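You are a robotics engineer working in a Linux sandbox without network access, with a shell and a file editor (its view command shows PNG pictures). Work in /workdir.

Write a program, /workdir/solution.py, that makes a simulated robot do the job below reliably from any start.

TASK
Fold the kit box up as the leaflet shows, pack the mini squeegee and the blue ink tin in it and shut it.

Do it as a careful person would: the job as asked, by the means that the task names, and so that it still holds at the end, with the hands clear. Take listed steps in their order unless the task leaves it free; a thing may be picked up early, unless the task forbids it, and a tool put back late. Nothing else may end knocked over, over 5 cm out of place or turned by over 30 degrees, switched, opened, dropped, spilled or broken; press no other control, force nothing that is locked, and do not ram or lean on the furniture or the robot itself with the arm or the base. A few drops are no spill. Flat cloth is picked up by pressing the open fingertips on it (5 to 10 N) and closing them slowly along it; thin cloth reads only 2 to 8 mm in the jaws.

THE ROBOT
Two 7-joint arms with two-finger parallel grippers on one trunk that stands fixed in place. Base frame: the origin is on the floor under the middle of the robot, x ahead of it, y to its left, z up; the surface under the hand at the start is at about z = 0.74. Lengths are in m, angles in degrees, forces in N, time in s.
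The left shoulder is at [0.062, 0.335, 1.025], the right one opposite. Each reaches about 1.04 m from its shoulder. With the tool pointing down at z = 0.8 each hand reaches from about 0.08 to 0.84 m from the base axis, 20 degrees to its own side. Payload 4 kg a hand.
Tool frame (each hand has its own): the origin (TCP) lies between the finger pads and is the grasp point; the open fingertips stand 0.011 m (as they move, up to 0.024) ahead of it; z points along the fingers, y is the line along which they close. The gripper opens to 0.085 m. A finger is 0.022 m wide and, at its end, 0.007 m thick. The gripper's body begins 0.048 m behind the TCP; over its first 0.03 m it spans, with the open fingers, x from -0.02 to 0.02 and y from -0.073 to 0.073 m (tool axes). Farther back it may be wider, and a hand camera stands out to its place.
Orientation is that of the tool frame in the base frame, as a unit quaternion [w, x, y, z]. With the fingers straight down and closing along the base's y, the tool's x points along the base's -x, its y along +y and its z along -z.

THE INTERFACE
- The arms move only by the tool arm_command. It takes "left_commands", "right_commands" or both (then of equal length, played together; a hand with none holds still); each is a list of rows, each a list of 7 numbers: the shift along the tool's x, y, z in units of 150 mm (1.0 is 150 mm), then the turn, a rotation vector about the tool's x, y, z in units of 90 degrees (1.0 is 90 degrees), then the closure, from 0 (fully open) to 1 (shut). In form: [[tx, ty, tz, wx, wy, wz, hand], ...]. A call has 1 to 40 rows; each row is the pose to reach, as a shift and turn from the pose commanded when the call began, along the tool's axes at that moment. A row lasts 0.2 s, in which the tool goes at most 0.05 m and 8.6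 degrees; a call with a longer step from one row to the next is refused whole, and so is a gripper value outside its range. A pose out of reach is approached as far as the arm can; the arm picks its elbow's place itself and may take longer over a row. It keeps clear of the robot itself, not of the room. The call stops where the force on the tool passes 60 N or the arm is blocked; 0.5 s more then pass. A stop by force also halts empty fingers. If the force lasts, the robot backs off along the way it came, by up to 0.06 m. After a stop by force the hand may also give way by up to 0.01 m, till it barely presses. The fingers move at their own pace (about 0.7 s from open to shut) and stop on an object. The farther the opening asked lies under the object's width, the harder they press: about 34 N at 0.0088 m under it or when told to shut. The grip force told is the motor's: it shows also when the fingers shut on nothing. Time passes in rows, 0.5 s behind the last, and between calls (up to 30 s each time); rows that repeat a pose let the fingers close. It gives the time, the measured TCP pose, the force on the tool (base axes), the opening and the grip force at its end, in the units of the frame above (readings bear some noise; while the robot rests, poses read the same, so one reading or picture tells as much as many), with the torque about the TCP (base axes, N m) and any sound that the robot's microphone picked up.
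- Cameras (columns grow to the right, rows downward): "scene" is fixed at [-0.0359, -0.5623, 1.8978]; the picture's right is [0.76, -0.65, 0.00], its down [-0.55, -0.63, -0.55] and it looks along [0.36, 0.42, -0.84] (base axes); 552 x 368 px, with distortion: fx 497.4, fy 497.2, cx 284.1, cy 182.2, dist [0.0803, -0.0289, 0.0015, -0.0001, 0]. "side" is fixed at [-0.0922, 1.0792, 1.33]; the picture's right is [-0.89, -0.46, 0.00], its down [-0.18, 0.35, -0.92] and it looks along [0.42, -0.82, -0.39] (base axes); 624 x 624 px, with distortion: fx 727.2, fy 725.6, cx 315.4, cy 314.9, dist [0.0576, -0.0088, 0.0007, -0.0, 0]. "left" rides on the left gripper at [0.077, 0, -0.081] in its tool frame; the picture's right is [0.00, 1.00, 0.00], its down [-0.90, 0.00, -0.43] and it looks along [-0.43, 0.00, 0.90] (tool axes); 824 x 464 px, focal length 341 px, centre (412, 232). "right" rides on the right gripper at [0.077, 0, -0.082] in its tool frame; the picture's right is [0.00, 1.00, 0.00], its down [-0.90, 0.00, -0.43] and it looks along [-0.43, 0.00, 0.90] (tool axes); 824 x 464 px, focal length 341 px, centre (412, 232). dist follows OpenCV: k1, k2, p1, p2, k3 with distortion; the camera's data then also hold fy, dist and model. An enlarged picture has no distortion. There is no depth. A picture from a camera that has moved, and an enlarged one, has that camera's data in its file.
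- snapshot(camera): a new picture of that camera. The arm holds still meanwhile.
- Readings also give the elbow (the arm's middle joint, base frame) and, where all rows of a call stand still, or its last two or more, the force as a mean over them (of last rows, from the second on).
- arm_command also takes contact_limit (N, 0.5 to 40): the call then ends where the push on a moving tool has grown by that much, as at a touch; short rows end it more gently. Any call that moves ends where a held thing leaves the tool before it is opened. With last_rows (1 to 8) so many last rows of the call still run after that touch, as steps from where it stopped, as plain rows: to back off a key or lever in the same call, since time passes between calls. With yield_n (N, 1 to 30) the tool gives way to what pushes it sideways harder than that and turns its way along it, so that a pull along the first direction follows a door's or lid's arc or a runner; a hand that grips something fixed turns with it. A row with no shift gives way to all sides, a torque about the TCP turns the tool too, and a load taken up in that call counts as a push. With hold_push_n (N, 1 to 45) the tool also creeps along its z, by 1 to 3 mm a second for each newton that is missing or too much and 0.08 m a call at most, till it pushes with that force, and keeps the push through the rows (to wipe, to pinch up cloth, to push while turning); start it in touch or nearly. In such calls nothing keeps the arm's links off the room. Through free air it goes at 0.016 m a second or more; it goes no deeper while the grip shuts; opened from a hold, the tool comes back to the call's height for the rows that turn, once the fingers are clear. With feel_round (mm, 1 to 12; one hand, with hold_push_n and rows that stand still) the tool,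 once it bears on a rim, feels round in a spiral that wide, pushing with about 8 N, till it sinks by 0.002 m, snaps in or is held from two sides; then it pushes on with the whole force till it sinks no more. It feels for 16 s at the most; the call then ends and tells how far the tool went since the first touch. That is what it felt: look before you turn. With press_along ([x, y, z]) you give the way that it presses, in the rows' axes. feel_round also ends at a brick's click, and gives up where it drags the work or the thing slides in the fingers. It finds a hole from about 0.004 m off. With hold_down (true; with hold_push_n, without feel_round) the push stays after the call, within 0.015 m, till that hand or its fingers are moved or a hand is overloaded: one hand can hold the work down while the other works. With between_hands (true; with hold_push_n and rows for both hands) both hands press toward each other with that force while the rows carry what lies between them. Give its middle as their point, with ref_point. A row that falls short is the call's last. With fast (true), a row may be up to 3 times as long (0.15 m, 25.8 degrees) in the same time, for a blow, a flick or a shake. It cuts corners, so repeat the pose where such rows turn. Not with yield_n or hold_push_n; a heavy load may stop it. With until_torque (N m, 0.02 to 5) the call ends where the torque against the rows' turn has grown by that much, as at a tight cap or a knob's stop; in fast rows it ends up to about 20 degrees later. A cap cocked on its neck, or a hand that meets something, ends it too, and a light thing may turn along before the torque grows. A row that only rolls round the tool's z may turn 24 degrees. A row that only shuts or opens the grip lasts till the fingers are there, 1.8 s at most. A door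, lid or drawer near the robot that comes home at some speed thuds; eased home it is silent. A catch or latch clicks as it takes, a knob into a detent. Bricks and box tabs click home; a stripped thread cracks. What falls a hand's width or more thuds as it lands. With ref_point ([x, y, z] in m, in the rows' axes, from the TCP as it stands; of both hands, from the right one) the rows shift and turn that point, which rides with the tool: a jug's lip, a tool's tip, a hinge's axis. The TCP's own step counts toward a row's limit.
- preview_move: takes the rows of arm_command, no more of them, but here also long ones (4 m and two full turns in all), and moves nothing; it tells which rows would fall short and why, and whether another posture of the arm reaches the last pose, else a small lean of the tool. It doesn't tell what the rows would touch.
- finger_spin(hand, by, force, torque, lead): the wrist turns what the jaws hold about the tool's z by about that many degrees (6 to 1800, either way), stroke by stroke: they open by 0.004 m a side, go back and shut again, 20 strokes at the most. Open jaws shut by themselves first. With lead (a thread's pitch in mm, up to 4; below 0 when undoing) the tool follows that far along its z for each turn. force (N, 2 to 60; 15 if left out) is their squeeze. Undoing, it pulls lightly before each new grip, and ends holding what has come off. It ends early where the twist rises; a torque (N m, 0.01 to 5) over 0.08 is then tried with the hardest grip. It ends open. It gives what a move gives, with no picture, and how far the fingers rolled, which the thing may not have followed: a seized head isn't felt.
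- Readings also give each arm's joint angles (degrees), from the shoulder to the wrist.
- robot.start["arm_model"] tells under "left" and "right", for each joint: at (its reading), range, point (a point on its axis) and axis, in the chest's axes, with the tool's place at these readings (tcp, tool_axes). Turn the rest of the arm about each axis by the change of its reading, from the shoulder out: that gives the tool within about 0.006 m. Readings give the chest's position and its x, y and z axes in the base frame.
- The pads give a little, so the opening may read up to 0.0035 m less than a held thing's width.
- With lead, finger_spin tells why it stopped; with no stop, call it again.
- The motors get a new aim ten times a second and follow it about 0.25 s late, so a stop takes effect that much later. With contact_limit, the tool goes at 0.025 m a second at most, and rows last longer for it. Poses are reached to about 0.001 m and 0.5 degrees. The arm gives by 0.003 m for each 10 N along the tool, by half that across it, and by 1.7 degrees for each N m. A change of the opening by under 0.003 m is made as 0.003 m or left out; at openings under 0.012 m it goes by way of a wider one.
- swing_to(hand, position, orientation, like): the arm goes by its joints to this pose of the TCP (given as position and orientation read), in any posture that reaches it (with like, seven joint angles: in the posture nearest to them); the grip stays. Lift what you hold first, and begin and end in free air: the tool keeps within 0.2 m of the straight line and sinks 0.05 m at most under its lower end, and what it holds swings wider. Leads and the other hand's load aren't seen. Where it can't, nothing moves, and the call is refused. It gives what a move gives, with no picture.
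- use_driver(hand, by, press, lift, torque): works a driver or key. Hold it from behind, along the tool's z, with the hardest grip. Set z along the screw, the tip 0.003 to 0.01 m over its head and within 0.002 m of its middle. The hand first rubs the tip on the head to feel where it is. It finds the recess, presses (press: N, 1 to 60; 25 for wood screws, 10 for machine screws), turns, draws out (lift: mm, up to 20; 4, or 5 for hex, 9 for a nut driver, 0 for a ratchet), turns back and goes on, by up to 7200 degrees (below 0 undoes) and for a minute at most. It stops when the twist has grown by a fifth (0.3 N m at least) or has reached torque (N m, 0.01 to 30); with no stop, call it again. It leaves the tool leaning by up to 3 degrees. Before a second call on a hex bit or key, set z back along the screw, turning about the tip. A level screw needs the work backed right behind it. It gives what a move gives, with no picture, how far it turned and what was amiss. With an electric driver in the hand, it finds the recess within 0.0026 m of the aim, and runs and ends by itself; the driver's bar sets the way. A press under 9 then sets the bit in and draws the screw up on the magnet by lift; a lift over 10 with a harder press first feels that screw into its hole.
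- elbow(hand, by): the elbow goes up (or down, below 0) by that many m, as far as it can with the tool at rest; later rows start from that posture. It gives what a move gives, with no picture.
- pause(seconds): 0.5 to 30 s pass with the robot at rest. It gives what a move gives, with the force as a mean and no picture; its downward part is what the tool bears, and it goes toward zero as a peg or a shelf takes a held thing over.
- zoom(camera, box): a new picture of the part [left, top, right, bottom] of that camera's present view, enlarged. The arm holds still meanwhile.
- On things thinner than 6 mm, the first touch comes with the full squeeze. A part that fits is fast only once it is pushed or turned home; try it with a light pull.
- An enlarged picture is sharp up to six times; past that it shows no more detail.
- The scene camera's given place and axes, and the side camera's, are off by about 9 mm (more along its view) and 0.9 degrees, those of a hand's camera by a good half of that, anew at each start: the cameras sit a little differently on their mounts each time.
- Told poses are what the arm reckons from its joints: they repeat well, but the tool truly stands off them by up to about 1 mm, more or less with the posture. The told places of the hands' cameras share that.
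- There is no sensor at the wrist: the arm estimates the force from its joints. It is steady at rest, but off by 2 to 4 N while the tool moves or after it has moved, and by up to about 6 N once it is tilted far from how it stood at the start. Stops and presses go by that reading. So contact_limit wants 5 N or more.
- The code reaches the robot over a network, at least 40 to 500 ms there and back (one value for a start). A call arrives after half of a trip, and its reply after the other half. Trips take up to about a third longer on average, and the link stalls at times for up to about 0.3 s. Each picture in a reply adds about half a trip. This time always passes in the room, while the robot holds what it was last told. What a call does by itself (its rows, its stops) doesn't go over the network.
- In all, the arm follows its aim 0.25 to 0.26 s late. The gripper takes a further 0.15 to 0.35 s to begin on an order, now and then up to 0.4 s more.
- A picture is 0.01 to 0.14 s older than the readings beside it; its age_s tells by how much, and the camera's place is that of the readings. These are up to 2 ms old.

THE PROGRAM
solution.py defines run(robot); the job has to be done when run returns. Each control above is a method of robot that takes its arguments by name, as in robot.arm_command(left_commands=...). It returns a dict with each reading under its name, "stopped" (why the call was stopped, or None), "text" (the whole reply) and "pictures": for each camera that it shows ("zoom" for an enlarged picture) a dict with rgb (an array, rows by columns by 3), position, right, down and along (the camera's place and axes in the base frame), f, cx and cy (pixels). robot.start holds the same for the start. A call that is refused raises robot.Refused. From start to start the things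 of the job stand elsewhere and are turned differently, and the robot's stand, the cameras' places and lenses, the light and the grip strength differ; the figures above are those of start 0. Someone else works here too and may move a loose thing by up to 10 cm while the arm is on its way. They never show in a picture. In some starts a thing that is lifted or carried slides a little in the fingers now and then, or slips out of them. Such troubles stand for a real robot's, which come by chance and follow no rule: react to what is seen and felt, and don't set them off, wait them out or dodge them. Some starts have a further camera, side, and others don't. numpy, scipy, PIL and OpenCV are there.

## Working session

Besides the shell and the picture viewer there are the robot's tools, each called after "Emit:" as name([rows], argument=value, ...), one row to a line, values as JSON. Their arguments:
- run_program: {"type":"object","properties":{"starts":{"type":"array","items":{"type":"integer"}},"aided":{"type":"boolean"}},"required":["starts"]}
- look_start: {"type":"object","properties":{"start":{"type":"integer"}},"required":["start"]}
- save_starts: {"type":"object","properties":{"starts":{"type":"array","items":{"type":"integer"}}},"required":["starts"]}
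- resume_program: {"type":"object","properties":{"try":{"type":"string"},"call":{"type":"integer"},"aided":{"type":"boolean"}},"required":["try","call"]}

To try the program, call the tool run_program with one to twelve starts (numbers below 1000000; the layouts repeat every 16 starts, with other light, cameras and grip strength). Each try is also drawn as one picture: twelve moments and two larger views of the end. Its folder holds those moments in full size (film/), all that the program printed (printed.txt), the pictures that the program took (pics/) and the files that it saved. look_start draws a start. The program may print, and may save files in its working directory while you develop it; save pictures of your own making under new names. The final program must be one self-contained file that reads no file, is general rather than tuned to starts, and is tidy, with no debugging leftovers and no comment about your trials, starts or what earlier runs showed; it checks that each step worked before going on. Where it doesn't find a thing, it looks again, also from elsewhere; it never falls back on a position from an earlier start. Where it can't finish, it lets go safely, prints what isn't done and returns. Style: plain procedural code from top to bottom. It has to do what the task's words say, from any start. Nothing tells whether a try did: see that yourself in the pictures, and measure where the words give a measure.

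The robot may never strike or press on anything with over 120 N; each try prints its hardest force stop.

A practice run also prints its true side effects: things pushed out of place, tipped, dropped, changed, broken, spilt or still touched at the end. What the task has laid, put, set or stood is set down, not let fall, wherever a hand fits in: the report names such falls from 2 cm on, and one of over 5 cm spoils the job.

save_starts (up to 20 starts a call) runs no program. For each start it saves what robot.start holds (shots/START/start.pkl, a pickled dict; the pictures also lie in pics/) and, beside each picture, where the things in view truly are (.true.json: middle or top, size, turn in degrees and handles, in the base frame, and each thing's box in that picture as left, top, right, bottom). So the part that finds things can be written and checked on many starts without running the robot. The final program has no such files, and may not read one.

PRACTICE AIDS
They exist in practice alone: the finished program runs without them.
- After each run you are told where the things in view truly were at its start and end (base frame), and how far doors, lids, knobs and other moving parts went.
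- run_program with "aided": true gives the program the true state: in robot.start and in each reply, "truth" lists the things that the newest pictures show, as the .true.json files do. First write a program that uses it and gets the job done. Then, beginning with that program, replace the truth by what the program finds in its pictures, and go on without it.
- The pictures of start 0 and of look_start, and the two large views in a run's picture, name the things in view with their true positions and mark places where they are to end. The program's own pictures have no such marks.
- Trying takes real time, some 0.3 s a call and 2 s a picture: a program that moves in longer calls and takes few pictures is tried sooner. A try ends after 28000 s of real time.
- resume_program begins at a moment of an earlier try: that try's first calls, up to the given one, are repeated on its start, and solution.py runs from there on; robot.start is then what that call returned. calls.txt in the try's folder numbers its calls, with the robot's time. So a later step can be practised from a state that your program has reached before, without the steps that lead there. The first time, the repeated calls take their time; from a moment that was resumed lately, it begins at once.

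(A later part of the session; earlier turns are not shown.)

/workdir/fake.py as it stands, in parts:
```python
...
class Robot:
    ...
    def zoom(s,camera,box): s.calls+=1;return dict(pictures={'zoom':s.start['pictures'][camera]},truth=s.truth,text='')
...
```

```bash
cd /workdir && cat runs/051_start13/log.txt | cut -c1-130
```

```text
141 t=337 go           129/0 (472.9 5.9 -1.6) err 0.3 0.5 0.2 front=49/49 top=19/7 inner=9/21 s-=85/86 e--=86/86 e-+=94/88 s+=90/8
144 t=343 tip_1000   front=87 top=9 inner=26 w=85.3/1N [ 0.1 -3.3  5.4] clicks 0 box [ 0.1 -0.9  1. ] -2.0
146 t=346 tip_1002   front=90 top=57 inner=55 w=86.8/3N [-1.2 -3.1 14.6] clicks 0 box [ 0.1 -0.9  1. ] -2.0
149 t=353 roll1032   front=89 top=48 inner=50 w=45.2/2N [-1.1 -3.5  2.4] clicks 0 box [ 0.1 -0.9  1. ] -2.0
153 t=361 roll1033   front=90 top=61 inner=91 w=32.5/1N [ 0.5 -0.6  6. ] clicks 0 box [ 0.1 -0.9  1. ] -2.0
155 t=362 roll1035   front=90 top=60 inner=119 w=14.8/23N [-1.1 -8.6  8.6] clicks 0 box [ 0.1 -0.9  1. ] -2.0
157 t=370 roll1038   front=90 top=60 inner=119 w=9.1/22N [ 2.1 -1.8  1.1] clicks 0 box [ 0.1 -0.9  1. ] -2.0
159 t=370 roll1042   front=90 top=60 inner=119 w=9.1/22N [ 0.4 -3.4  3.4] clicks 0 box [ 0.1 -0.9  1. ] -2.0
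161 t=372 roll1042   front=90 top=60 inner=119 w=9.1/22N [-1.5 -4.4  7.7] clicks 0 box [ 0.1 -0.9  1. ] -2.0
163 t=372 roll1042   front=90 top=60 inner=119 w=9.1/22N [-2.9 -5.6 14.3] clicks 0 box [ 0.1 -0.9  1. ] -2.0
165 t=373 roll1042   front=90 top=60 inner=119 w=9.1/22N [-4.2 -6.5 19.3] clicks 0 box [ 0.1 -0.9  1. ] -2.0
167 t=374 roll1042   front=90 top=61 inner=119 w=9.1/22N [-5.9 -7.9 25.6] clicks 0 box [ 0.1 -0.9  1. ] -2.0
169 t=375 roll1042   front=90 top=61 inner=119 w=9.1/22N [-5.6 -7.7 26.9] clicks 0 box [ 0.1 -0.9  1. ] -2.0
171 t=376 roll1042   front=90 top=61 inner=119 w=9.1/23N [-3.9 -8.1 29.2] clicks 0 box [ 0.1 -0.9  1. ] -2.0
173 t=378 roll1043   front=90 top=61 inner=119 w=9.1/22N [ 4.  -0.8 -1.2] clicks 0 box [ 0.1 -0.9  3. ] -2.0
175 t=384 roll1038   front=90 top=60 inner=120 w=9.1/23N [ 2.1 -1.7  0.3] clicks 0 box [-0.9 -0.9  2. ] -2.0
177 t=385 roll1042   front=90 top=60 inner=119 w=9.1/23N [-0.4 -3.2  1.3] clicks 0 box [-0.9 -0.9  1. ] -2.0
179 t=386 roll1042   front=90 top=60 inner=119 w=9.1/22N [-2.  -4.4  1.3] clicks 0 box [-0.9 -0.9  1. ] -2.0
181 t=387 roll1042   front=90 top=60 inner=119 w=9.1/22N [-3.4 -5.6  8.4] clicks 0 box [-0.9 -0.9  1. ] -2.0
183 t=388 roll1042   front=90 top=60 inner=119 w=9.1/23N [-4.9 -6.7 14. ] clicks 0 box [-0.9 -0.9  1. ] -2.0
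185 t=389 roll1042   front=90 top=60 inner=119 w=9.1/23N [-6.  -7.6 17.9] clicks 0 box [-0.9 -0.9  1. ] -2.0
187 t=390 roll1042   front=90 top=61 inner=119 w=9.1/23N [-7.6 -8.9 24.4] clicks 0 box [-0.9 -0.9  1. ] -2.0
189 t=391 roll1042   front=90 top=61 inner=119 w=9.1/22N [-6.7 -9.8 28.7] clicks 0 box [-0.9 -0.9  1. ] -2.0
191 t=393 roll1043   front=90 top=60 inner=119 w=9.1/22N [ 4.  -0.9 -2.6] clicks 0 box [-0.9 -0.9  3. ] -2.0
193 t=399 roll1038   front=90 top=60 inner=120 w=9.1/22N [5.5 0.3 0.2] clicks 0 box [-0.9 -0.9  2. ] -2.0
195 t=400 roll1042   front=90 top=60 inner=119 w=9.1/23N [ 3.4 -3.9  3.5] clicks 0 box [-0.9 -0.9  1. ] -2.0
197 t=401 roll1042   front=90 top=60 inner=119 w=9.1/22N [ 1.4 -4.6  6.3] clicks 0 box [-0.9 -0.9  1. ] -2.0
199 t=402 roll1042   front=90 top=60 inner=119 w=9.1/22N [-0.1 -5.9 13.1] clicks 0 box [-0.9 -0.9  1. ] -2.0
201 t=403 roll1042   front=90 top=60 inner=119 w=9.1/23N [-1.1 -6.6 17.2] clicks 0 box [-0.9 -0.9  1. ] -2.0
203 t=404 roll1042   front=90 top=60 inner=119 w=9.1/23N [-3.  -8.1 24. ] clicks 0 box [-0.9 -0.9  1. ] -2.0
205 t=405 roll1042   front=90 top=61 inner=119 w=9.1/23N [-4.4 -9.2 29.4] clicks 0 box [-0.9 -0.9  1. ] -2.0
207 t=406 roll1043   front=90 top=61 inner=119 w=9.1/23N [ 4.3 -2.9  1.4] clicks 0 box [-0.9 -0.9  2. ] -2.0
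209 t=408 roll1046   front=89 top=51 inner=107 w=34.3/1N [-0.5  1.2  3.6] clicks 0 box [-0.9 -0.9  1. ] -2.0
211 t=410 roll1047   front=52 top=34 inner=72 w=34.1/0N [0.  0.  1.4] clicks 0 box [-0.9 -0.9  1. ] -2.0
213 t=414 fold_front   54/0 (474.3 3.6 -2.6) err 2.1 -1.0 -0.1 front=53/52 top=50/34 inner=60/72
217 t=423 prop1012   front=88 top=34 inner=72 w=85.3/0N [-1.9 -4.6  3.8] clicks 0 box [-2.4  1.3  1. ] -2.0
219 t=427 roll1032   front=60 top=14 inner=93 w=57.2/22N [ -1.5 -13.1  -4.5] clicks 0 box [-2.4  1.3  4. ] -3.0
221 t=433 roll1033   front=80 top=15 inner=109 w=55.6/23N [-0.2  3.6 -1.6] clicks 0 box [-1.4  1.4  2. ] -3.0
223 t=434 roll1035   front=80 top=16 inner=108 w=55.6/23N [ 1.7  8.9 -3.4] clicks 0 box [-1.4  1.4  1. ] -3.0
225 t=442 roll1038   front=64 top=24 inner=87 w=56.7/23N [-0.  -3.9  6.7] clicks 0 box [-1.4  0.4  1. ] -3.0
227 t=442 roll1042   front=63 top=25 inner=87 w=56.7/23N [-0.5 -6.  11.5] clicks 0 box [-1.4  0.4  1. ] -3.0
229 t=443 roll1042   front=61 top=28 inner=87 w=56.7/23N [-2.5 -6.9 15.2] clicks 0 box [-1.4  0.4  1. ] -3.0
231 t=444 roll1042   front=61 top=29 inner=89 w=56.7/22N [-3.5 -8.3 17.1] clicks 0 box [-1.4  0.4  1. ] -3.0
233 t=445 roll1042   front=62 top=28 inner=91 w=56.7/22N [-2.9 -7.8 17.5] clicks 0 box [-1.4  0.4  1. ] -3.0
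235 t=446 roll1042   front=62 top=26 inner=94 w=58.0/21N [-3.6 -8.1 20.4] clicks 0 box [-1.4  0.4  1. ] -3.0
237 t=447 roll1042   front=63 top=20 inner=99 w=60.1/16N [-1.4 -7.4 10.7] clicks 0 box [-1.4  0.4  1. ] -3.0
239 t=449 roll1042   front=65 top=21 inner=98 w=57.2/10N [ 1.6 -3.8  6.4] clicks 0 box [-1.4  0.4  1. ] -3.0
241 t=450 roll1042   front=65 top=21 inner=98 w=57.2/10N [-0.3 -5.1 12.5] clicks 0 box [-1.4  0.4  1. ] -3.0
243 t=451 roll1043   front=64 top=18 inner=92 w=55.9/12N [ 4.5  1.1 -6.4] clicks 0 box [-1.4  0.4  6. ] -3.0
245 t=458 roll1038   front=71 top=19 inner=74 w=54.3/12N [ 0.9 -1.3  0.8] clicks 0 box [-2.4  0.3  1. ] -3.0
247 t=459 roll1042   front=70 top=20 inner=74 w=54.3/12N [ 0.1 -3.1  5.4] clicks 0 box [-2.4  0.3  1. ] -3.0
249 t=460 roll1042   front=69 top=20 inner=74 w=54.3/12N [-1.6 -4.5 10. ] clicks 0 box [-2.4  0.3  1. ] -3.0
251 t=461 roll1042   front=68 top=22 inner=76 w=55.6/14N [-1.4 -6.4 13.1] clicks 0 box [-2.4  0.3  1. ] -3.0
253 t=462 roll1042   front=68 top=22 inner=80 w=57.7/13N [-2.8 -5.8 10.9] clicks 0 box [-2.4  0.3  1. ] -3.0
255 t=463 roll1042   front=68 top=22 inner=85 w=58.8/11N [-0.6 -4.3  7. ] clicks 0 box [-2.4  0.3  1. ] -3.0
257 t=464 roll1042   front=67 top=22 inner=90 w=58.8/10N [ 0.4 -1.4  7.3] clicks 0 box [-2.4  0.3  1. ] -3.0
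259 t=465 roll1042   front=66 top=25 inner=92 w=58.5/9N [-1.3 -2.3  5.6] clicks 0 box [-2.4  0.3  1. ] -3.0
261 t=466 roll1042   front=66 top=26 inner=91 w=58.5/10N [-3.  -3.9 10.7] clicks 0 box [-2.4  0.3  1. ] -3.0
263 t=467 roll1043   front=66 top=18 inner=88 w=56.4/12N [ 3.5  1.5 -7.3] clicks 0 box [-2.4  0.3  6. ] -3.0
265 t=474 roll1038   front=71 top=19 inner=72 w=54.9/11N [ 1.2 -3.5  1.9] clicks 0 box [-2.4  0.3  1. ] -3.0
267 t=475 roll1042   front=71 top=19 inner=72 w=54.9/12N [-0.6 -4.8  6.6] clicks 0 box [-2.4  0.3  1. ] -3.0
269 t=476 roll1042   front=69 top=21 inner=73 w=54.9/13N [-2.3 -7.3 14. ] clicks 0 box [-2.4  0.3  1. ] -3.0
271 t=476 roll1042   front=69 top=21 inner=76 w=55.9/13N [-3.  -6.2 13.5] clicks 0 box [-2.4  0.3  1. ] -3.0
273 t=478 roll1042   front=67 top=21 inner=81 w=57.7/12N [-2.5 -4.4 11.2] clicks 0 box [-2.4  0.3  1. ] -3.0
275 t=478 roll1042   front=68 top=21 inner=85 w=59.3/12N [-0.  -3.8  8.8] clicks 0 box [-2.4  0.3  1. ] -3.0
277 t=479 roll1042   front=67 top=21 inner=91 w=59.3/10N [ 0.9 -4.3  5.4] clicks 0 box [-2.4  0.3  1. ] -3.0
279 t=480 roll1042   front=66 top=24 inner=91 w=58.8/9N [ 0.6 -2.1  8. ] clicks 0 box [-2.4  0.3  1. ] -3.0
281 t=482 roll1042   front=65 top=26 inner=91 w=58.8/10N [-1.8 -4.5 13.1] clicks 0 box [-2.4  0.3  1. ] -3.0
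283 t=483 roll1043   front=66 top=16 inner=88 w=56.4/10N [ 1.2  1.9 -8.7] clicks 0 box [-2.4  1.3  7. ] -3.0
285 t=489 roll1046   front=66 top=15 inner=88 w=55.9/11N [-0.6  1.6 -8. ] clicks 0 box [-2.4  0.3  7. ] -3.0
288 t=491 roll1047   front=52 top=23 inner=57 w=34.3/0N [-1.5 -1.3  3.3] clicks 0 box [-2.4  2.3  1. ] -3.0
290 t=495 fold_front   37/1 (473.5 5.8 -2.9) err 1.1 0.0 -0.1 top=30/23 inner=56/57 s-=90/91 s+=93/92
294 t=504 prop1012   front=89 top=24 inner=58 w=85.3/2N [ 0.3 -5.4  3. ] clicks 0 box [-1.5  0.1  1. ] -3.0
296 t=508 roll1032   front=66 top=-5 inner=73 w=57.7/16N [ -3.1 -10.   -4.3] clicks 0 box [-0.5  0.2  3. ] -3.0
298 t=514 roll1033   front=82 top=16 inner=73 w=52.5/14N [ 0.6 -3.   5.5] clicks 0 box [-0.5  0.2  1. ] -3.0
300 t=516 roll1035   front=78 top=18 inner=74 w=52.5/13N [ 0.9 -2.1  9.2] clicks 0 box [-0.5  0.2  1. ] -3.0
302 t=523 roll1038   front=71 top=15 inner=74 w=53.3/13N [ 1.4 -4.7  7.7] clicks 0 box [-0.5  0.2  1. ] -3.0
304 t=524 roll1042   front=70 top=16 inner=75 w=53.3/12N [-0.4 -5.6 11.2] clicks 0 box [-0.5  0.2  1. ] -3.0
306 t=525 roll1042   front=70 top=17 inner=76 w=54.9/13N [-0.3 -6.1 12.8] clicks 0 box [-0.5  0.2  1. ] -3.0
308 t=526 roll1042   front=70 top=15 inner=82 w=56.4/12N [ 0.7 -3.7 11.9] clicks 0 box [-0.5  0.2  1. ] -3.0
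310 t=527 roll1042   front=69 top=13 inner=88 w=57.7/12N [-0.7 -7.  10.7] clicks 0 box [-0.5  0.2  1. ] -3.0
312 t=528 roll1042   front=68 top=12 inner=94 w=58.0/11N [-0.6 -3.8  8.4] clicks 0 box [-0.5  0.2  1. ] -3.0
314 t=528 roll1042   front=67 top=12 inner=99 w=57.7/10N [-0.2 -3.6  5.3] clicks 0 box [-0.5  0.2  1. ] -3.0
316 t=529 roll1042   front=66 top=13 inner=101 w=58.0/9N [-0.1 -4.2  8.2] clicks 0 box [-0.5  0.2  1. ] -3.0
318 t=530 roll1042   front=65 top=16 inner=101 w=58.0/10N [ 0.9 -4.8 12.2] clicks 0 box [-0.5  0.2  1. ] -3.0
320 t=532 roll1043   front=68 top=10 inner=93 w=55.9/12N [ 4.7  1.8 -7.1] clicks 0 box [-0.5  0.2  5. ] -3.0
322 t=538 roll1038   front=72 top=14 inner=77 w=54.3/11N [ 0.3 -2.2  1.2] clicks 0 box [-1.5  0.1  1. ] -3.0
324 t=539 roll1042   front=71 top=15 inner=77 w=54.3/11N [-0.8 -3.4  5.4] clicks 0 box [-1.5  0.1  1. ] -3.0
326 t=540 roll1042   front=71 top=15 inner=78 w=54.9/12N [-2.9 -5.1 10.2] clicks 0 box [-1.5  0.1  1. ] -3.0
328 t=541 roll1042   front=69 top=15 inner=82 w=56.7/12N [-2.  -5.5 11.5] clicks 0 box [-0.5  0.2  1. ] -3.0
330 t=542 roll1042   front=69 top=14 inner=88 w=57.2/12N [-1.7 -4.7  9.1] clicks 0 box [-0.5  0.2  1. ] -3.0
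332 t=543 roll1042   front=68 top=13 inner=94 w=58.0/11N [-2.4 -4.2  8.2] clicks 0 box [-0.5  0.2  1. ] -3.0
334 t=544 roll1042   front=67 top=13 inner=98 w=58.5/10N [-2.8 -3.2  5.1] clicks 0 box [-0.5  0.2  1. ] -3.0
336 t=545 roll1042   front=67 top=13 inner=100 w=58.0/10N [-1.6 -3.2  7.2] clicks 0 box [-0.5  0.2  1. ] -3.0
338 t=546 roll1042   front=65 top=15 inner=100 w=58.0/10N [-2.3 -4.3 10.5] clicks 0 box [-0.5  0.2  1. ] -3.0
340 t=548 roll1043   front=68 top=10 inner=92 w=55.9/11N [ 1.2  2.5 -6. ] clicks 0 box [-0.5  0.2  6. ] -3.0
342 t=554 roll1038   front=72 top=14 inner=74 w=53.6/11N [-0.7 -3.1  3.7] clicks 0 box [-1.5  0.1  1. ] -3.0
344 t=555 roll1042   front=71 top=14 inner=74 w=53.6/11N [-0.9 -4.2  8.3] clicks 0 box [-1.5  0.1  1. ] -3.0
346 t=556 roll1042   front=70 top=16 inner=76 w=54.1/12N [-1.2 -6.2 12.8] clicks 0 box [-1.5  0.1  1. ] -3.0
348 t=558 roll1042   front=70 top=16 inner=79 w=55.6/12N [-0.3 -5.4 11.2] clicks 0 box [-1.5  0.1  1. ] -3.0
350 t=559 roll1042   front=69 top=15 inner=85 w=56.7/12N [-0.3 -5.2 10.8] clicks 0 box [-1.5  0.1  1. ] -3.0
352 t=560 roll1042   front=69 top=12 inner=91 w=58.0/11N [-0.8 -4.5  9.2] clicks 0 box [-1.5  0.1  1. ] -3.0
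354 t=561 roll1042   front=68 top=12 inner=97 w=58.5/10N [-1.7 -2.6  6.8] clicks 0 box [-1.5  0.1  1. ] -3.0
356 t=562 roll1042   front=67 top=13 inner=100 w=58.0/10N [-0.8 -2.   5.8] clicks 0 box [-1.5  0.1  1. ] -3.0
358 t=563 roll1042   front=66 top=14 inner=100 w=58.0/10N [-1.3 -4.7 10.5] clicks 0 box [-0.5  0.2  1. ] -3.0
360 t=564 roll1043   front=68 top=10 inner=91 w=55.9/11N [ 2.8  1.5 -8.3] clicks 0 box [-1.5  0.1  6. ] -3.0
362 t=570 roll1046   front=67 top=10 inner=90 w=55.9/10N [-0.5  1.8 -8.8] clicks 0 box [-0.5  0.2  6. ] -3.0
365 t=572 roll1047   front=52 top=10 inner=60 w=34.1/0N [ 0.5 -2.6  2.8] clicks 0 box [-1.5  0.1  1. ] -3.0
367 t=576 fold_front   47/0 (472.0 6.2 -3.2) err -0.4 -0.2 -0.2 top=5/10 inner=64/60
371 t=585 prop1012   front=27 top=34 inner=113 w=85.3/1N [-0.2 -1.7  4.1] clicks 0 box [ 1.  -0.2  1. ] -3.0
371 t=585 END clicks 0
```

```bash
cd /workdir && ls runs/051_start13/pics | head -12; python3 - <<'E'
import cv2,glob,numpy as np
fs=sorted(glob.glob('runs/051_start13/pics/*zoom.png'))
ims=[cv2.imread(f) for f in (fs[0],fs[1],fs[3])]+[cv2.imread('runs/049_start13/pics/211_right.png')]
print([i.shape for i in ims])
ims=[cv2.resize(i,(800,int(800*i.shape[0]/i.shape[1]))) for i in ims]
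H=max(i.shape[0] for i in ims); ims=[np.vstack([i,np.zeros((H-i.shape[0],800,3),np.uint8)]) for i in ims]
cv2.imwrite('tmp/a.png',np.vstack([np.hstack(ims[:2]),np.hstack(ims[2:])]))
E
```

```text
175_right.json
175_right.png
179_zoom.json
179_zoom.png
181_zoom.json
181_zoom.png
184_zoom.json
184_zoom.png
188_zoom.json
188_zoom.png
191_zoom.json
191_zoom.png
[(372, 552, 3), (372, 552, 3), (372, 552, 3), (464, 824, 3)]
```

View /workdir/tmp/a.png

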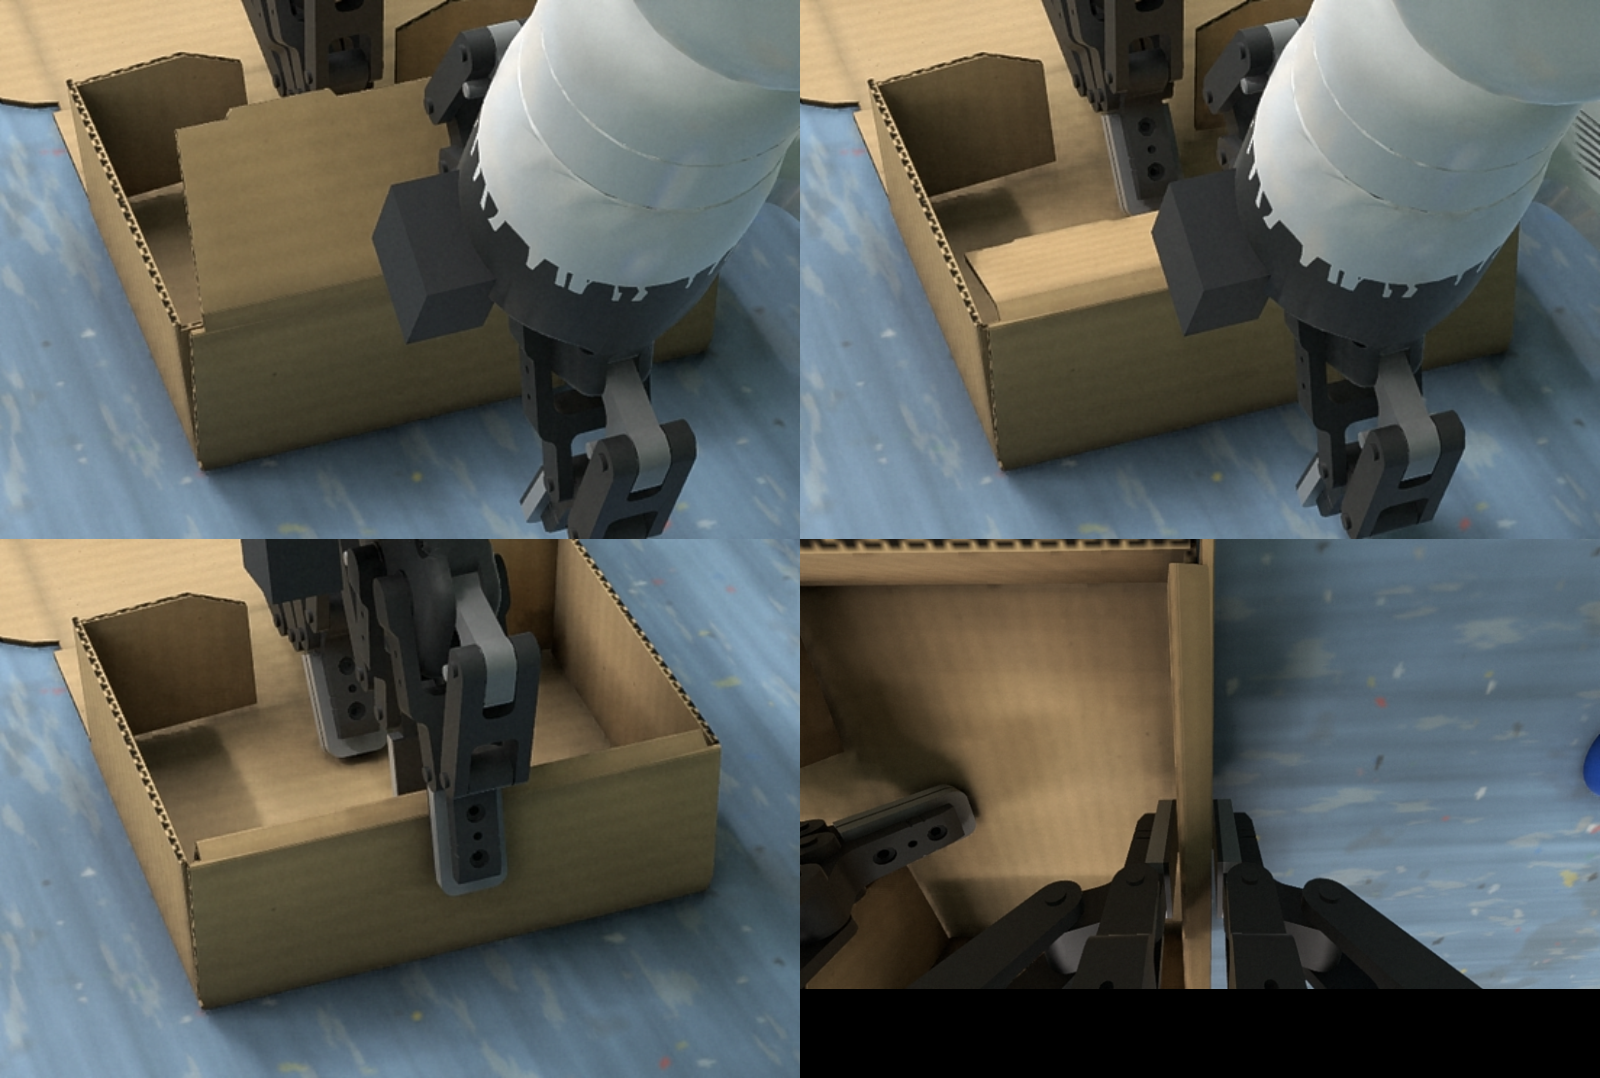

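```bash
cd /workdir && wc -l src/*.py && cat src/p5_fold.py
```

```text
   96 src/dev.py
  133 src/p1_model.py
  190 src/p2_move.py
  238 src/p3_see.py
  259 src/p4_place.py
  280 src/p5_fold.py
  162 src/p6_shut.py
 1358 total
# ---------------------------------------------------------------- folding

def over_front():
    return pose((0, -170, 130), aim(-90), 85)


def over_back():
    return pose((0, 170, 130), aim(90), 85)


def over_lid():
    return pose((0, 320, 140), aim(90), 85)


def hold(hand, point, axes, width, push=40, finger=(0, 0), depth=0):
    """Press the box down at a point; the other hand's camera watches where it ends up."""
    def at(rise):
        return pose(np.array(point) + rise * UP, axes, width, finger, depth)
    for _ in range(3):
        travel({hand: at(130 - point[2])})
        locate(other(hand))
        travel({hand: at(18)})
        touch(hand, at(-8))
        if abs(tool(hand)[0][2] - at(0)[0][2]) < 9:
            press_down(hand, push)
            locate(other(hand))
            if np.linalg.norm(tool(hand)[0] - at(0)[0]) < 16:
                return
    raise GiveUp('no hold on the card')


def lift_edge(hand, crease, out, length, axes, first=24):
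    """Raise a flat panel to about 70 degrees.

    One finger presses on the cut edge and drags it up by friction; the bent panel then stays
    a little off the table, so the fingertip can get under it and sweep it up.
    """
    def at(distance, height):
        return pose((*(np.array(crease) + np.array(out) * distance), height), axes, 70, out)

    def distance_now():
        return (fingertip(hand, 70, out)[:2] - crease) @ out

    travel({hand: at(length + 5, 18)})
    touch(hand, at(length + 5, -6), 6, 2)
    floor = fingertip(hand, 70, out)[2] - 0.3
    move({hand: [at(length + 3, floor), at(length - 6.5, floor)]}, 4)
    edge = distance_now() - length
    lag = np.clip((6.5 + edge) * 9 / max(force(hand)[:2] @ out, 1), 6, 11)
    move({hand: [at(edge + (length - lag) * cos(a), floor + length * sin(a)) for a in np.linspace(0, first, 7)]}, 7)
    edge = np.clip(distance_now() - length * cos(first), edge - 1.5, edge)
    under = [at(length + 3, floor + length * sin(first - 4)), at(length + 5, floor + 1), at(edge + length - 5, floor + 1)]
    sweep = [at(edge + (length - np.interp(a, [10, 40], [5, 3])) * cos(a), floor + length * sin(a) - 5)
             for a in range(10, 71, 5)]
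    move({hand: under + sweep}, 7)


def overbend(hand, name, crease, out, length, radius, peak, dwell):
    """Bend a side panel far past upright and keep it there, so that it springs back upright."""
    axes = aim(90, 4 * out[0])

    def at(angle, gap=0):
        distance = radius * cos(angle) + 1.5 * sin(angle)
        height = 1.5 + (radius + gap) * sin(angle) - 1.5 * cos(angle) + 0.6 * gap
        return pose((*(np.array(crease) + np.array(out) * distance), height), axes, 70, out)

    def angle_now():
        point = fingertip(hand, 70, out)
        distance, height = (point[:2] - crease) @ out, point[2] - 1.5
        return np.degrees(np.arctan2(height, distance) + np.arcsin(1.5 / np.hypot(distance, height)))

    if S.box.get(name, 0) < 35:
        lift_edge(hand, crease, out, length, axes)
    else:
        travel({hand: at(S.box[name] - 25)})
        move({hand: [at(a) for a in np.arange(S.box[name] - 20, 90, 8)] + [at(90)]}, 7)
    asked = peak + 4
    move({hand: [at(a) for a in np.linspace(90, asked, 10)]}, 7)
    for _ in range(3):
        if angle_now() > peak - 2 or force(hand)[2] > 24:
            break
        asked += min(10, 1.8 * (peak - angle_now()))
        move({hand: [at(asked)]}, 3)
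    wait(dwell)
    move({hand: [at(a, 4) for a in np.linspace(peak, 80, 6)] + [at(55, 10)]}, 15)


def raise_sides():
    travel({S.front: over_front(), S.rear: over_back()})
    for s in (-1, 1):
        hold(S.front, (-22 * s, -48, 3), aim(-90, 0, -40), 42)
        for attempt in range(4):
            overbend(S.rear, ('side', s), (86.4 * s, 30), (s, 0), 58.3, 44, 151 + 2 * attempt, 14)
            travel({S.rear: over_back()})
            locate(S.rear, {('side', s): 89, ('ear', s, 1): -38, ('ear', s, -1): -38})
            if 80 < S.box['side', s] < 105:
                break
        else:
            raise GiveUp('a side does not stay up')


def sweep_ear(hand, s, t):
    """Push an ear round its upright crease with the shut fingers, well past square, and wait."""
    def at(angle, height=10, gap=0):
        normal, along = np.array([s * cos(angle), t * sin(angle)]), np.array([-s * sin(angle), t * cos(angle)])
        half = max(abs(normal) @ [12.5, 7.5], abs(normal) @ [6.5, 11])
        point = np.array([87 * s, 68.3 * t]) + 48 * along + (half + 1.5 + gap) * normal
        lean = (12 * s * np.clip(1.5 * cos(angle), -1, 1), t * np.interp(angle, [-20, 90], [3, 10]))
        return pose((*point, height), aim(90 * t, *lean))

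    start = min(S.box['ear', s, t], -10) - 24
    travel({hand: at(start, 18, 8)}, 100)
    move({hand: [at(a) for a in np.linspace(start, 150, 21)]}, 10)
    wait(10)
    move({hand: [at(a) for a in np.linspace(150, 70, 8)] + [at(70, 100)]}, 15)


def fold_ears():
    for hand, t, viewpoint in ((S.rear, 1, over_back), (S.front, -1, over_front)):
        if hand == S.front:
            travel({hand: over_front()})
            hold(S.rear, (0, 35, 3), aim(180, 0, 35), 0, 35)
        todo = (1, -1)
        for _ in range(3):
            for s in todo:
                sweep_ear(hand, s, t)
            travel({hand: viewpoint()})
            locate(hand, {('ear', s, t): 86 for s in todo})
            todo = [s for s in todo if S.box['ear', s, t] < 45]
            if not todo:
                break
        else:
            raise GiveUp('an ear does not stay in')


def inner_wall_point(front, inner, distance, behind=0):
    """A point of the inner wall, with the front wall and the inner wall at these slopes."""
    top = (front + inner) / 2
    v = 71.6 + 58.3 * cos(front) + 6.7 * cos(top) + distance * cos(inner) + behind * sin(inner)
    w = 1.5 + 58.3 * sin(front) + 6.7 * sin(top) + distance * sin(inner) - behind * cos(inner)
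    return np.array([0, -v, w])


def raise_front():
    """Lift the inner wall, pinch it and carry it up, so that the front wall follows."""
    hand, out = S.front, (0, -1)
    for _ in range(4):
        lift_edge(hand, (0, -133.3), out, 59.5, aim(0, 0, -4), 36)
        move({hand: [pose((0, -133.3 - d, w), aim(0, 0, -4), 70, out) for d, w in ((10, 48), (3, 42))]}, 7)
        for width in (70, 55, 40, 25, 12):
            move({hand: [pose(inner_wall_point(0, 90, 36, 1.5), aim(0), width, out)] * 2})
        move({hand: [pose(inner_wall_point(0, 90, 36), aim(0))] * 5})
        if opening(hand) > 1.2:
            move({hand: [pose(inner_wall_point(a, 90, 36), aim(0)) for a in range(5, 91, 5)]}, 10)
            wait(5)
            move({hand: [pose(inner_wall_point(a, 90, 36), aim(0)) for a in range(85, 59, -5)]}, 10)
        move({hand: [shifted(hand, 0, 60)]})
        move({hand: [shifted(hand, 45)]})
        travel({hand: pose((0, -190, 170), aim(0), 85)}, 160)
        locate(hand, {'front': 48, 'top': 8, 'inner': 20})
        if S.box['front'] > 25:
            return
    raise GiveUp('the front wall does not come up')


def wall_pose(point, lean, width, depth=0, finger=(0, 1)):
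    return pose(point, aim(0, 0, -lean), width, finger, depth)


def tip_inner_wall():
    """Push the front wall upright and the inner wall level, with the back of a finger.

    The push bears close to the wall's top, so that the first of its two creases takes the bend.
    """
    def round_top(angle):
        point = (0, -71.6 - 16 * cos(angle) - 1.5 * sin(angle), 59.8 + 16 * sin(angle) - 1.5 * cos(angle))
        return wall_pose(point, 30, 85, np.interp(angle, [135, 165], [6.5, 0]))

    travel({S.front: wall_pose((0, -150, 95), 30, 85, 6.5)})
    move({S.front: [wall_pose(inner_wall_point(front, front + 25, distance, 1.5), 30, 85, 6.5)
                    for front, distance in ((50, 28), (62, 22), (75, 15), (88, 10))]}, 7)
    move({S.front: [round_top(angle) for angle in range(120, 201, 10)]}, 4)
    wait(3)


def prop_front_wall():
    """Push the front wall upright again with the outer finger, its inner wall being bent already."""
    def at(angle):
        return wall_pose((0, -71.6 - 42 * cos(angle) - 1.5 * sin(angle), 1.5 + 42 * sin(angle)), 30, 85, 0, (0, -1))

    travel({S.front: at(25)})
    move({S.front: [at(angle) for angle in range(30, 91, 10)]}, 7)


def roll_inner_wall():
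    """With one finger behind the front wall, roll the inner wall down. True if its tabs click home.

    The tabs drag on the floor of the box; rocking the shut jaws walks them up to their slots.
    """
    hand = S.front

    def pinch(inner, lean, extra=0):
        reach = np.interp(lean, [-12, 0, 25], [37, 32, 30])
        v = -64.9 + reach * sin(inner - 90) - 1.5 * cos(inner - 90)
        w = 59.8 + reach * cos(inner - 90) + 1.5 * sin(inner - 90)
        width = (v + 73.1) / cos(lean) if lean > 0 else (v + 73.1) * cos(lean) - (60 - w) * sin(lean)
        return wall_pose((0, v, w), lean, width + extra)

    def squeeze(inner, lean):
        return (*pinch(inner, lean)[:2], 0)

    move({hand: [pinch(180, 30, extra) for extra in (35, 30, 25, 20, 15, 10, 5, 0, 0, 0)]}, 7)
    move({hand: [pinch(inner, lean) for inner, lean in ((190, 29), (200, 25), (210, 20), (220, 13), (230, 4),
                                                        (238, -5), (245, -12)) for _ in range(2)]}, 4, 3)
    move({hand: [squeeze(255, -12)] * 3})
    S.clicks = 0
    for _ in range(3):
        move({hand: [squeeze(270, lean) for lean in (3, 3, -12, -12, 3, 3, -12, -12, 3, 3, 0)]}, 4, 3)
        for _ in range(8):
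            if S.clicks > 1 or force(hand)[2] > 27:
                break
            move({hand: [shifted(hand, -3)]})
        move({hand: [squeeze(270, 0)]}, 6)
        if S.clicks > 1 or opening(hand) < 5:
            break
    move({hand: [shifted(hand, 0, 34)] * 2})
    move({hand: [shifted(hand, 70)]})
    return S.clicks > 0


def fold_front():
    """Raise the front wall, roll the inner wall in, and press on the top to seat the tabs fully."""
    raise_front()
    tip_inner_wall()
    for _ in range(3):
        if roll_inner_wall():
            break
        travel({S.front: over_front()})
        locate(S.front, {'front': 60, 'top': 50, 'inner': 60})
        prop_front_wall()
    else:
        raise GiveUp('the tabs of the inner wall do not click into their slots')
    S.box.update({'front': 90, 'top': 90, 'inner': 90})
    travel({S.front: pose((0, -67, 72), aim(0))}, 72)
    touch(S.front, pose((0, -67, 48), aim(0)), 25)
    travel({S.front: over_front()})
    locate(S.front)


def raise_wings():
    travel({S.rear: over_lid()})
    for s in (-1, 1):
        hold(S.front, (-22 * s, 158, 3), aim(-90, 0, -28), 42)
        for attempt in range(4):
            overbend(S.rear, ('wing', s), (82 * s, 218), (s, 0), 49, 38, 163 + attempt, 10)
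            travel({S.rear: over_lid()})
            locate(S.rear, {('wing', s): 99})
            if 92 < S.box['wing', s] < 120:
                break
        else:
            raise GiveUp('a wing of the lid does not stay up')


def raise_flap():
    """Fold the flap only just past square: its spring is what keeps the lid shut."""
    hold(S.front, (0, 30, 3), aim(-90, 0, -15), 42)
    for _ in range(4):
        def at(distance, height):
            return pose((0, 262.6 + distance, height), aim(0, 0, 4), 70, (0, 1))
        lift_edge(S.rear, (0, 262.6), (0, 1), 49.4, aim(0, 0, 4))
        move({S.rear: [at(8, 40), at(-2, 38), at(-8, 38)]}, 7)
        wait(3)
        move({S.rear: [at(1, 40), at(20, 40), at(45, 40), at(45, 80)]}, 15)
        travel({S.rear: over_lid()})
        locate(S.rear, {'flap': 58})
        if S.box['flap'] > 40:
            return
    raise GiveUp('the flap of the lid does not stay up')
```

```bash
cd /workdir && cat src/p1_model.py src/p2_move.py
```

```text
"""Fold the kit box, pack the mini squeegee and the blue ink tin, and shut the lid.

Lengths are in mm, angles in degrees, forces in N. Most moves are given in the box's frame:
u across the box and away from the robot, v from the front wall toward the lid, w up from the
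table. The frame is mirrored where the lid lies to the right, so the same moves serve both ways.
"""
import re
from types import SimpleNamespace

import cv2
import numpy as np
from scipy.ndimage import map_coordinates
from scipy.optimize import least_squares
from scipy.spatial.transform import Rotation

TABLE = 740.0
HANDS = ('left', 'right')
SQUEEGEE, TIN = 'mini squeegee', 'blue ink tin'
ITEMS = {SQUEEGEE: (90, 42, 16), TIN: (52, 52, 17)}
UP = np.array([0.0, 0.0, 1.0])
S = SimpleNamespace()


class GiveUp(Exception):
    pass


def cos(angle):
    return np.cos(np.radians(angle))


def sin(angle):
    return np.sin(np.radians(angle))


def unit(vector):
    vector = np.asarray(vector, float)
    return vector / np.maximum(np.linalg.norm(vector, axis=-1, keepdims=True), 1e-9)


def heading(azimuth):
    return np.array([cos(azimuth), sin(azimuth)])


def turn(axis, angle):
    return Rotation.from_rotvec(unit(axis) * np.radians(angle)).as_matrix()


# ---------------------------------------------------------------- the box

def band(half, v0, v1):
    return [(-half, v0), (half, v0), (half, v1), (-half, v1)]


def box_panels():
    """Each panel of the flat blank: its parent, a point of its crease, its way out, its outline."""
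    tabs = [(80.3, -192.8), (63, -192.8), (63, -195.8), (31, -195.8), (31, -192.8)]
    panels = {
        'base': (None, (0, 0), (1, 0), band(86.4, -71.6, 71.6)),
        'front': ('base', (0, -71.6), (0, -1), band(86.5, -71.6, -129.9)),
        'top': ('front', (0, -129.9), (0, -1), band(85.5, -129.9, -136.6)),
        'inner': ('top', (0, -136.6), (0, -1),
                  [(-85, -136.6), (85, -136.6)] + tabs + [(-u, v) for u, v in tabs[::-1]]),
        'back': ('base', (0, 71.6), (0, 1), band(85.8, 71.6, 129.6)),
        'lid': ('back', (0, 129.6), (0, 1), band(82, 129.6, 262.6)),
        'flap': ('lid', (0, 262.6), (0, 1), [(-77.3, 262.6), (77.3, 262.6), (65, 312), (-65, 312)]),
    }
    side = [(86.4, -68.3), (144.3, -68.3), (144.3, 68.3), (86.4, 68.3)]
    ear = [(89, 68.3), (142.6, 68.3), (142.6, 108), (132.5, 127.8), (89, 127.8)]
    wing = [(82, 134.5), (91, 137), (102, 144.5), (113, 156.5), (122.5, 171.5), (131.6, 191), (131.6, 236.5), (82, 255.8)]
    for s in (-1, 1):
        panels['side', s] = ('base', (s * 86.4, 0), (s, 0), [(s * u, v) for u, v in side])
        panels['wing', s] = ('lid', (s * 82, 0), (s, 0), [(s * u, v) for u, v in wing])
        for t in (-1, 1):
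            panels['ear', s, t] = (('side', s), (0, t * 68.3), (0, t), [(s * u, t * v) for u, v in ear])
    return panels


PANELS = box_panels()


def outline_samples():
    """Points along all panel edges in the middle of the card: panel numbers, points, directions."""
    owners, points, ways = [], [], []
    for number, (_, _, _, outline) in enumerate(PANELS.values()):
        corners = np.array([(u, v, 1.5) for u, v in outline])
        for a, b in zip(corners, np.roll(corners, -1, 0)):
            count = int(np.linalg.norm(b - a) / 6)
            for k in range(count):
                owners.append(number)
                points.append(a + (b - a) * (k + 0.5) / count)
                ways.append(unit(b - a))
    return np.array(owners), np.array(points), np.array(ways)


OWNERS, SAMPLES, WAYS = outline_samples()


def box_axes(box):
    return turn(UP, box['yaw']) @ np.diag([1, box['mirror'], 1])


def panel_places(box):
    """For each panel, the turn and shift from the flat blank to the base frame."""
    places = {None: (box_axes(box), np.array([box['x'], box['y'], TABLE]))}
    for name, (parent, crease, out, _) in PANELS.items():
        axes, origin = places[parent]
        if box.get(name):
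            fold, pivot = turn([out[1], -out[0], 0], box[name]), np.array([*crease, 1.5])
            axes, origin = axes @ fold, axes @ (pivot - fold @ pivot) + origin
        places[name] = (axes, origin)
    return [places[name] for name in PANELS]


def placed(box, owners, points):
    axes, origins = map(np.array, zip(*panel_places(box)))
    return np.einsum('nij,nj->ni', axes[owners], points) + origins[owners]


def panel_faces(box):
    """Both faces of every panel as polygons in the base frame."""
    return [np.array([(u, v, w) for u, v in panel[3]]) @ axes.T + origin
            for panel, (axes, origin) in zip(PANELS.values(), panel_places(box)) for w in (0, 1.5, 3)]


def to_base(point):
    return box_axes(S.box) @ point + [S.box['x'], S.box['y'], TABLE]


def to_box(point):
    return box_axes(S.box).T @ (point - np.array([S.box['x'], S.box['y'], TABLE]))


# ---------------------------------------------------------------- moving
# A pose is (TCP position, tool axes, opening).

def note(reply):
    S.reply = reply
    S.clicks += sum(line.count('click') for line in reply['text'].splitlines() if 'heard' in line)


def tool(hand):
    w, x, y, z = S.reply[hand + '_orientation']
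    return 1000 * np.array(S.reply[hand + '_position']), Rotation.from_quat([x, y, z, w]).as_matrix()


def opening(hand):
    return 1000 * S.reply[hand + '_gripper_width']


def force(hand):
    return box_axes(S.box).T @ S.reply[hand + '_contact_force']


def other(hand):
    return 'left' if hand == 'right' else 'right'


def tip_length(width):
    """How far the fingertips stand ahead of the TCP at this opening."""
    return np.sqrt(57 ** 2 - (width / 2 - 5) ** 2) - 33.3


def aim(azimuth, lean_u=0, lean_v=0):
    """Tool axes: the camera toward azimuth (from u toward v), the wrist leaning toward u and v."""
    z = box_axes(S.box) @ -unit([sin(lean_u) / cos(lean_u), sin(lean_v) / cos(lean_v), 1])
    y = unit(np.cross(z, box_axes(S.box) @ [cos(azimuth), sin(azimuth), 0]))
    return np.c_[np.cross(y, z), y, z]


def tip_offset(axes, width, finger, depth=0, back=0):
    side = np.sign(axes[:, 1] @ box_axes(S.box) @ [*finger, 0])
    return axes @ [0, side * (width / 2 + depth), tip_length(width) - back]


def pose(point, axes, width=0, finger=(0, 0), depth=0, back=0):
    """The pose that puts a fingertip on a point of the box's frame.

    finger picks the finger on that side (the middle between both if left out); the point lies
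    depth behind its pad's face and back up the finger.
    """
    return to_base(point) - tip_offset(axes, width, finger, depth, back), axes, width


def fingertip(hand, width=0, finger=(0, 0)):
    position, axes = tool(hand)
    return to_box(position + tip_offset(axes, width, finger))


def upright(x, y, height, azimuth=180, width=85):
    """Fingers straight down, their tips this high over a point of the table."""
    return np.array([x, y, TABLE + height + tip_length(width)]), turn(UP, azimuth) @ np.diag([1, -1, -1]), width


def settle(hand):
    S.aim[hand] = (*tool(hand), S.aim[hand][2])


def shifted(hand, rise=0, width=None):
    position, axes, present = S.aim[hand]
    return position + rise * UP, axes, present if width is None else width


def small_steps(start, way, step, twist):
    path = []
    for (p0, axes0, _), (p1, axes1, width) in zip([start] + way, way):
        spin = Rotation.from_matrix(axes0.T @ axes1).as_rotvec()
        count = int(np.ceil(max(np.linalg.norm(p1 - p0) / step, np.degrees(np.linalg.norm(spin)) / twist, 1)))
        path += [(p0 + (p1 - p0) * k, axes0 @ Rotation.from_rotvec(spin * k).as_matrix(), width)
                 for k in np.arange(1, count + 1) / count]
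    return path


def row(start, goal):
    shift = start[1].T @ (goal[0] - start[0]) / 150
    spin = Rotation.from_matrix(start[1].T @ goal[1]).as_rotvec() / (np.pi / 2)
    return [float(value) for value in (*shift, *spin, np.clip(1 - goal[2] / 85, 0, 1))]


def move(ways, step=40, twist=8, **options):
    """Take each hand through its list of poses. True if a touch or a lost item stopped it.

    A call also ends early where a row falls short or card slips off the fingers; the rest follows.
    """
    for _ in range(16):
        paths = {hand: small_steps(S.aim[hand], way, step, twist) for hand, way in ways.items()}
        count = min(40, max(len(path) for path in paths.values()))
        parts = {hand: (path + path[-1:] * count)[:count] for hand, path in paths.items()}
        note(S.robot.arm_command(**options, **{
            hand + '_commands': [row(S.aim[hand], goal) for goal in part] for hand, part in parts.items()}))
        stop = S.reply['stopped']
        early = re.search(r'(?:stopped in|out of reach.*?) rows? (\d+)', S.reply['text'])
        done = int(early[1]) if early else count
        for hand, part in parts.items():
            S.aim[hand] = part[done - 1]
            if stop or early or 'hold_push_n' in options:
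                settle(hand)
        if stop and 'left the tool' in stop:
            if S.load:
                return True
            done -= 1
        elif stop and 'contact_limit' in options and 'blocked' not in stop:
            return True
        elif stop:
            raise GiveUp(stop)
        if all(len(path) <= done for path in paths.values()):
            return False
        ways = {hand: path[done:] or path[-1:] for hand, path in paths.items()}
    raise GiveUp('a pose stays out of reach')


def touch(hand, goal, limit=6, step=3):
    return move({hand: [goal]}, step, contact_limit=limit)


def wait(seconds):
    note(S.robot.pause(seconds=seconds))


def shoulder(hand):
    return np.array([60.0, 335.0 if hand == 'left' else -335.0])


def bearing(hand, point):
    x, y = point[:2] - shoulder(hand)
    return np.degrees(np.arctan2(y, x))


def reaching(hand, point):
    """The lean that keeps the wrist within the arm's reach when the fingers are at this point."""
    x, y = point[:2] - shoulder(hand)
    return turn([-y, x, 0], (np.clip(np.hypot(x, y), 280, 670) - np.hypot(x, y)) / 5.5)


def lean_and_roll(hand, goal, wrist=0):
    """Split a pose's axes into a lean and an azimuth, taken within half a turn of that wrist angle."""
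    position, axes, _ = goal
    lean = unit(np.cross(-UP, axes[:, 2])) * np.arccos(np.clip(-axes[2, 2], -1, 1))
    x = Rotation.from_rotvec(-lean).apply(axes[:, 0])
    lowest = bearing(hand, position) + (-wrist if hand == 'left' else wrist) - 180
    return lean, (np.degrees(np.arctan2(x[1], x[0])) - lowest) % 360 + lowest


def way_over(hand, goal, height):
    """Up to the height, across while the wrist turns, and down to the goal."""
    start = S.aim[hand]
    a, b = [np.r_[end[0][:2], max(end[0][2], TABLE + height + 24)] for end in (start, goal)]
    lean0, roll0 = lean_and_roll(hand, start, S.reply[hand + '_joint angles'][6])
    lean1, roll1 = lean_and_roll(hand, goal)
    turning = abs(roll1 - roll0) + np.degrees(np.linalg.norm(lean1 - lean0))
    count = int(np.ceil(max(np.linalg.norm(b - a) / 40, turning / 8, 3)))
    across = [(a + (b - a) * k, Rotation.from_rotvec(lean0 + (lean1 - lean0) * k).as_matrix()
               @ upright(0, 0, 0, roll0 + (roll1 - roll0) * k)[1], goal[2]) for k in np.arange(1, count + 1) / count]
    return [(a, start[1], start[2])] + across + [goal]


def travel(goals, height=130):
    """Go through free air in stages, raising an elbow that has strayed out toward the room's walls."""
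    for hand in goals:
        if hand in S.pressing:
            S.pressing.remove(hand)
            move({hand: [shifted(hand, 30)]})
        if np.linalg.norm(tool(hand)[0] - S.aim[hand][0]) > 2.5:
            settle(hand)
    ways = {hand: way_over(hand, goal, height) for hand, goal in goals.items()}
    for first in range(0, max(len(way) for way in ways.values()), 14):
        move({hand: way[first:first + 14] or way[-1:] for hand, way in ways.items()})
        for hand in goals:
            if abs(S.reply[hand + '_elbow'][1]) > 0.45:
                note(S.robot.elbow(hand=hand, by=0.3))


def press_down(hand, push):
    """Bear down where the hand touches, and keep the push while the other hand works."""
    down = [float(value) for value in -S.aim[hand][1].T @ UP]
    move({hand: [S.aim[hand]] * 5}, hold_push_n=push, hold_down=True, press_along=down)
    S.pressing.add(hand)


def stand_by(hand):
    travel({hand: upright(480, 1.3 * shoulder(hand)[1], 220, 90 if hand == 'left' else -90)})
```

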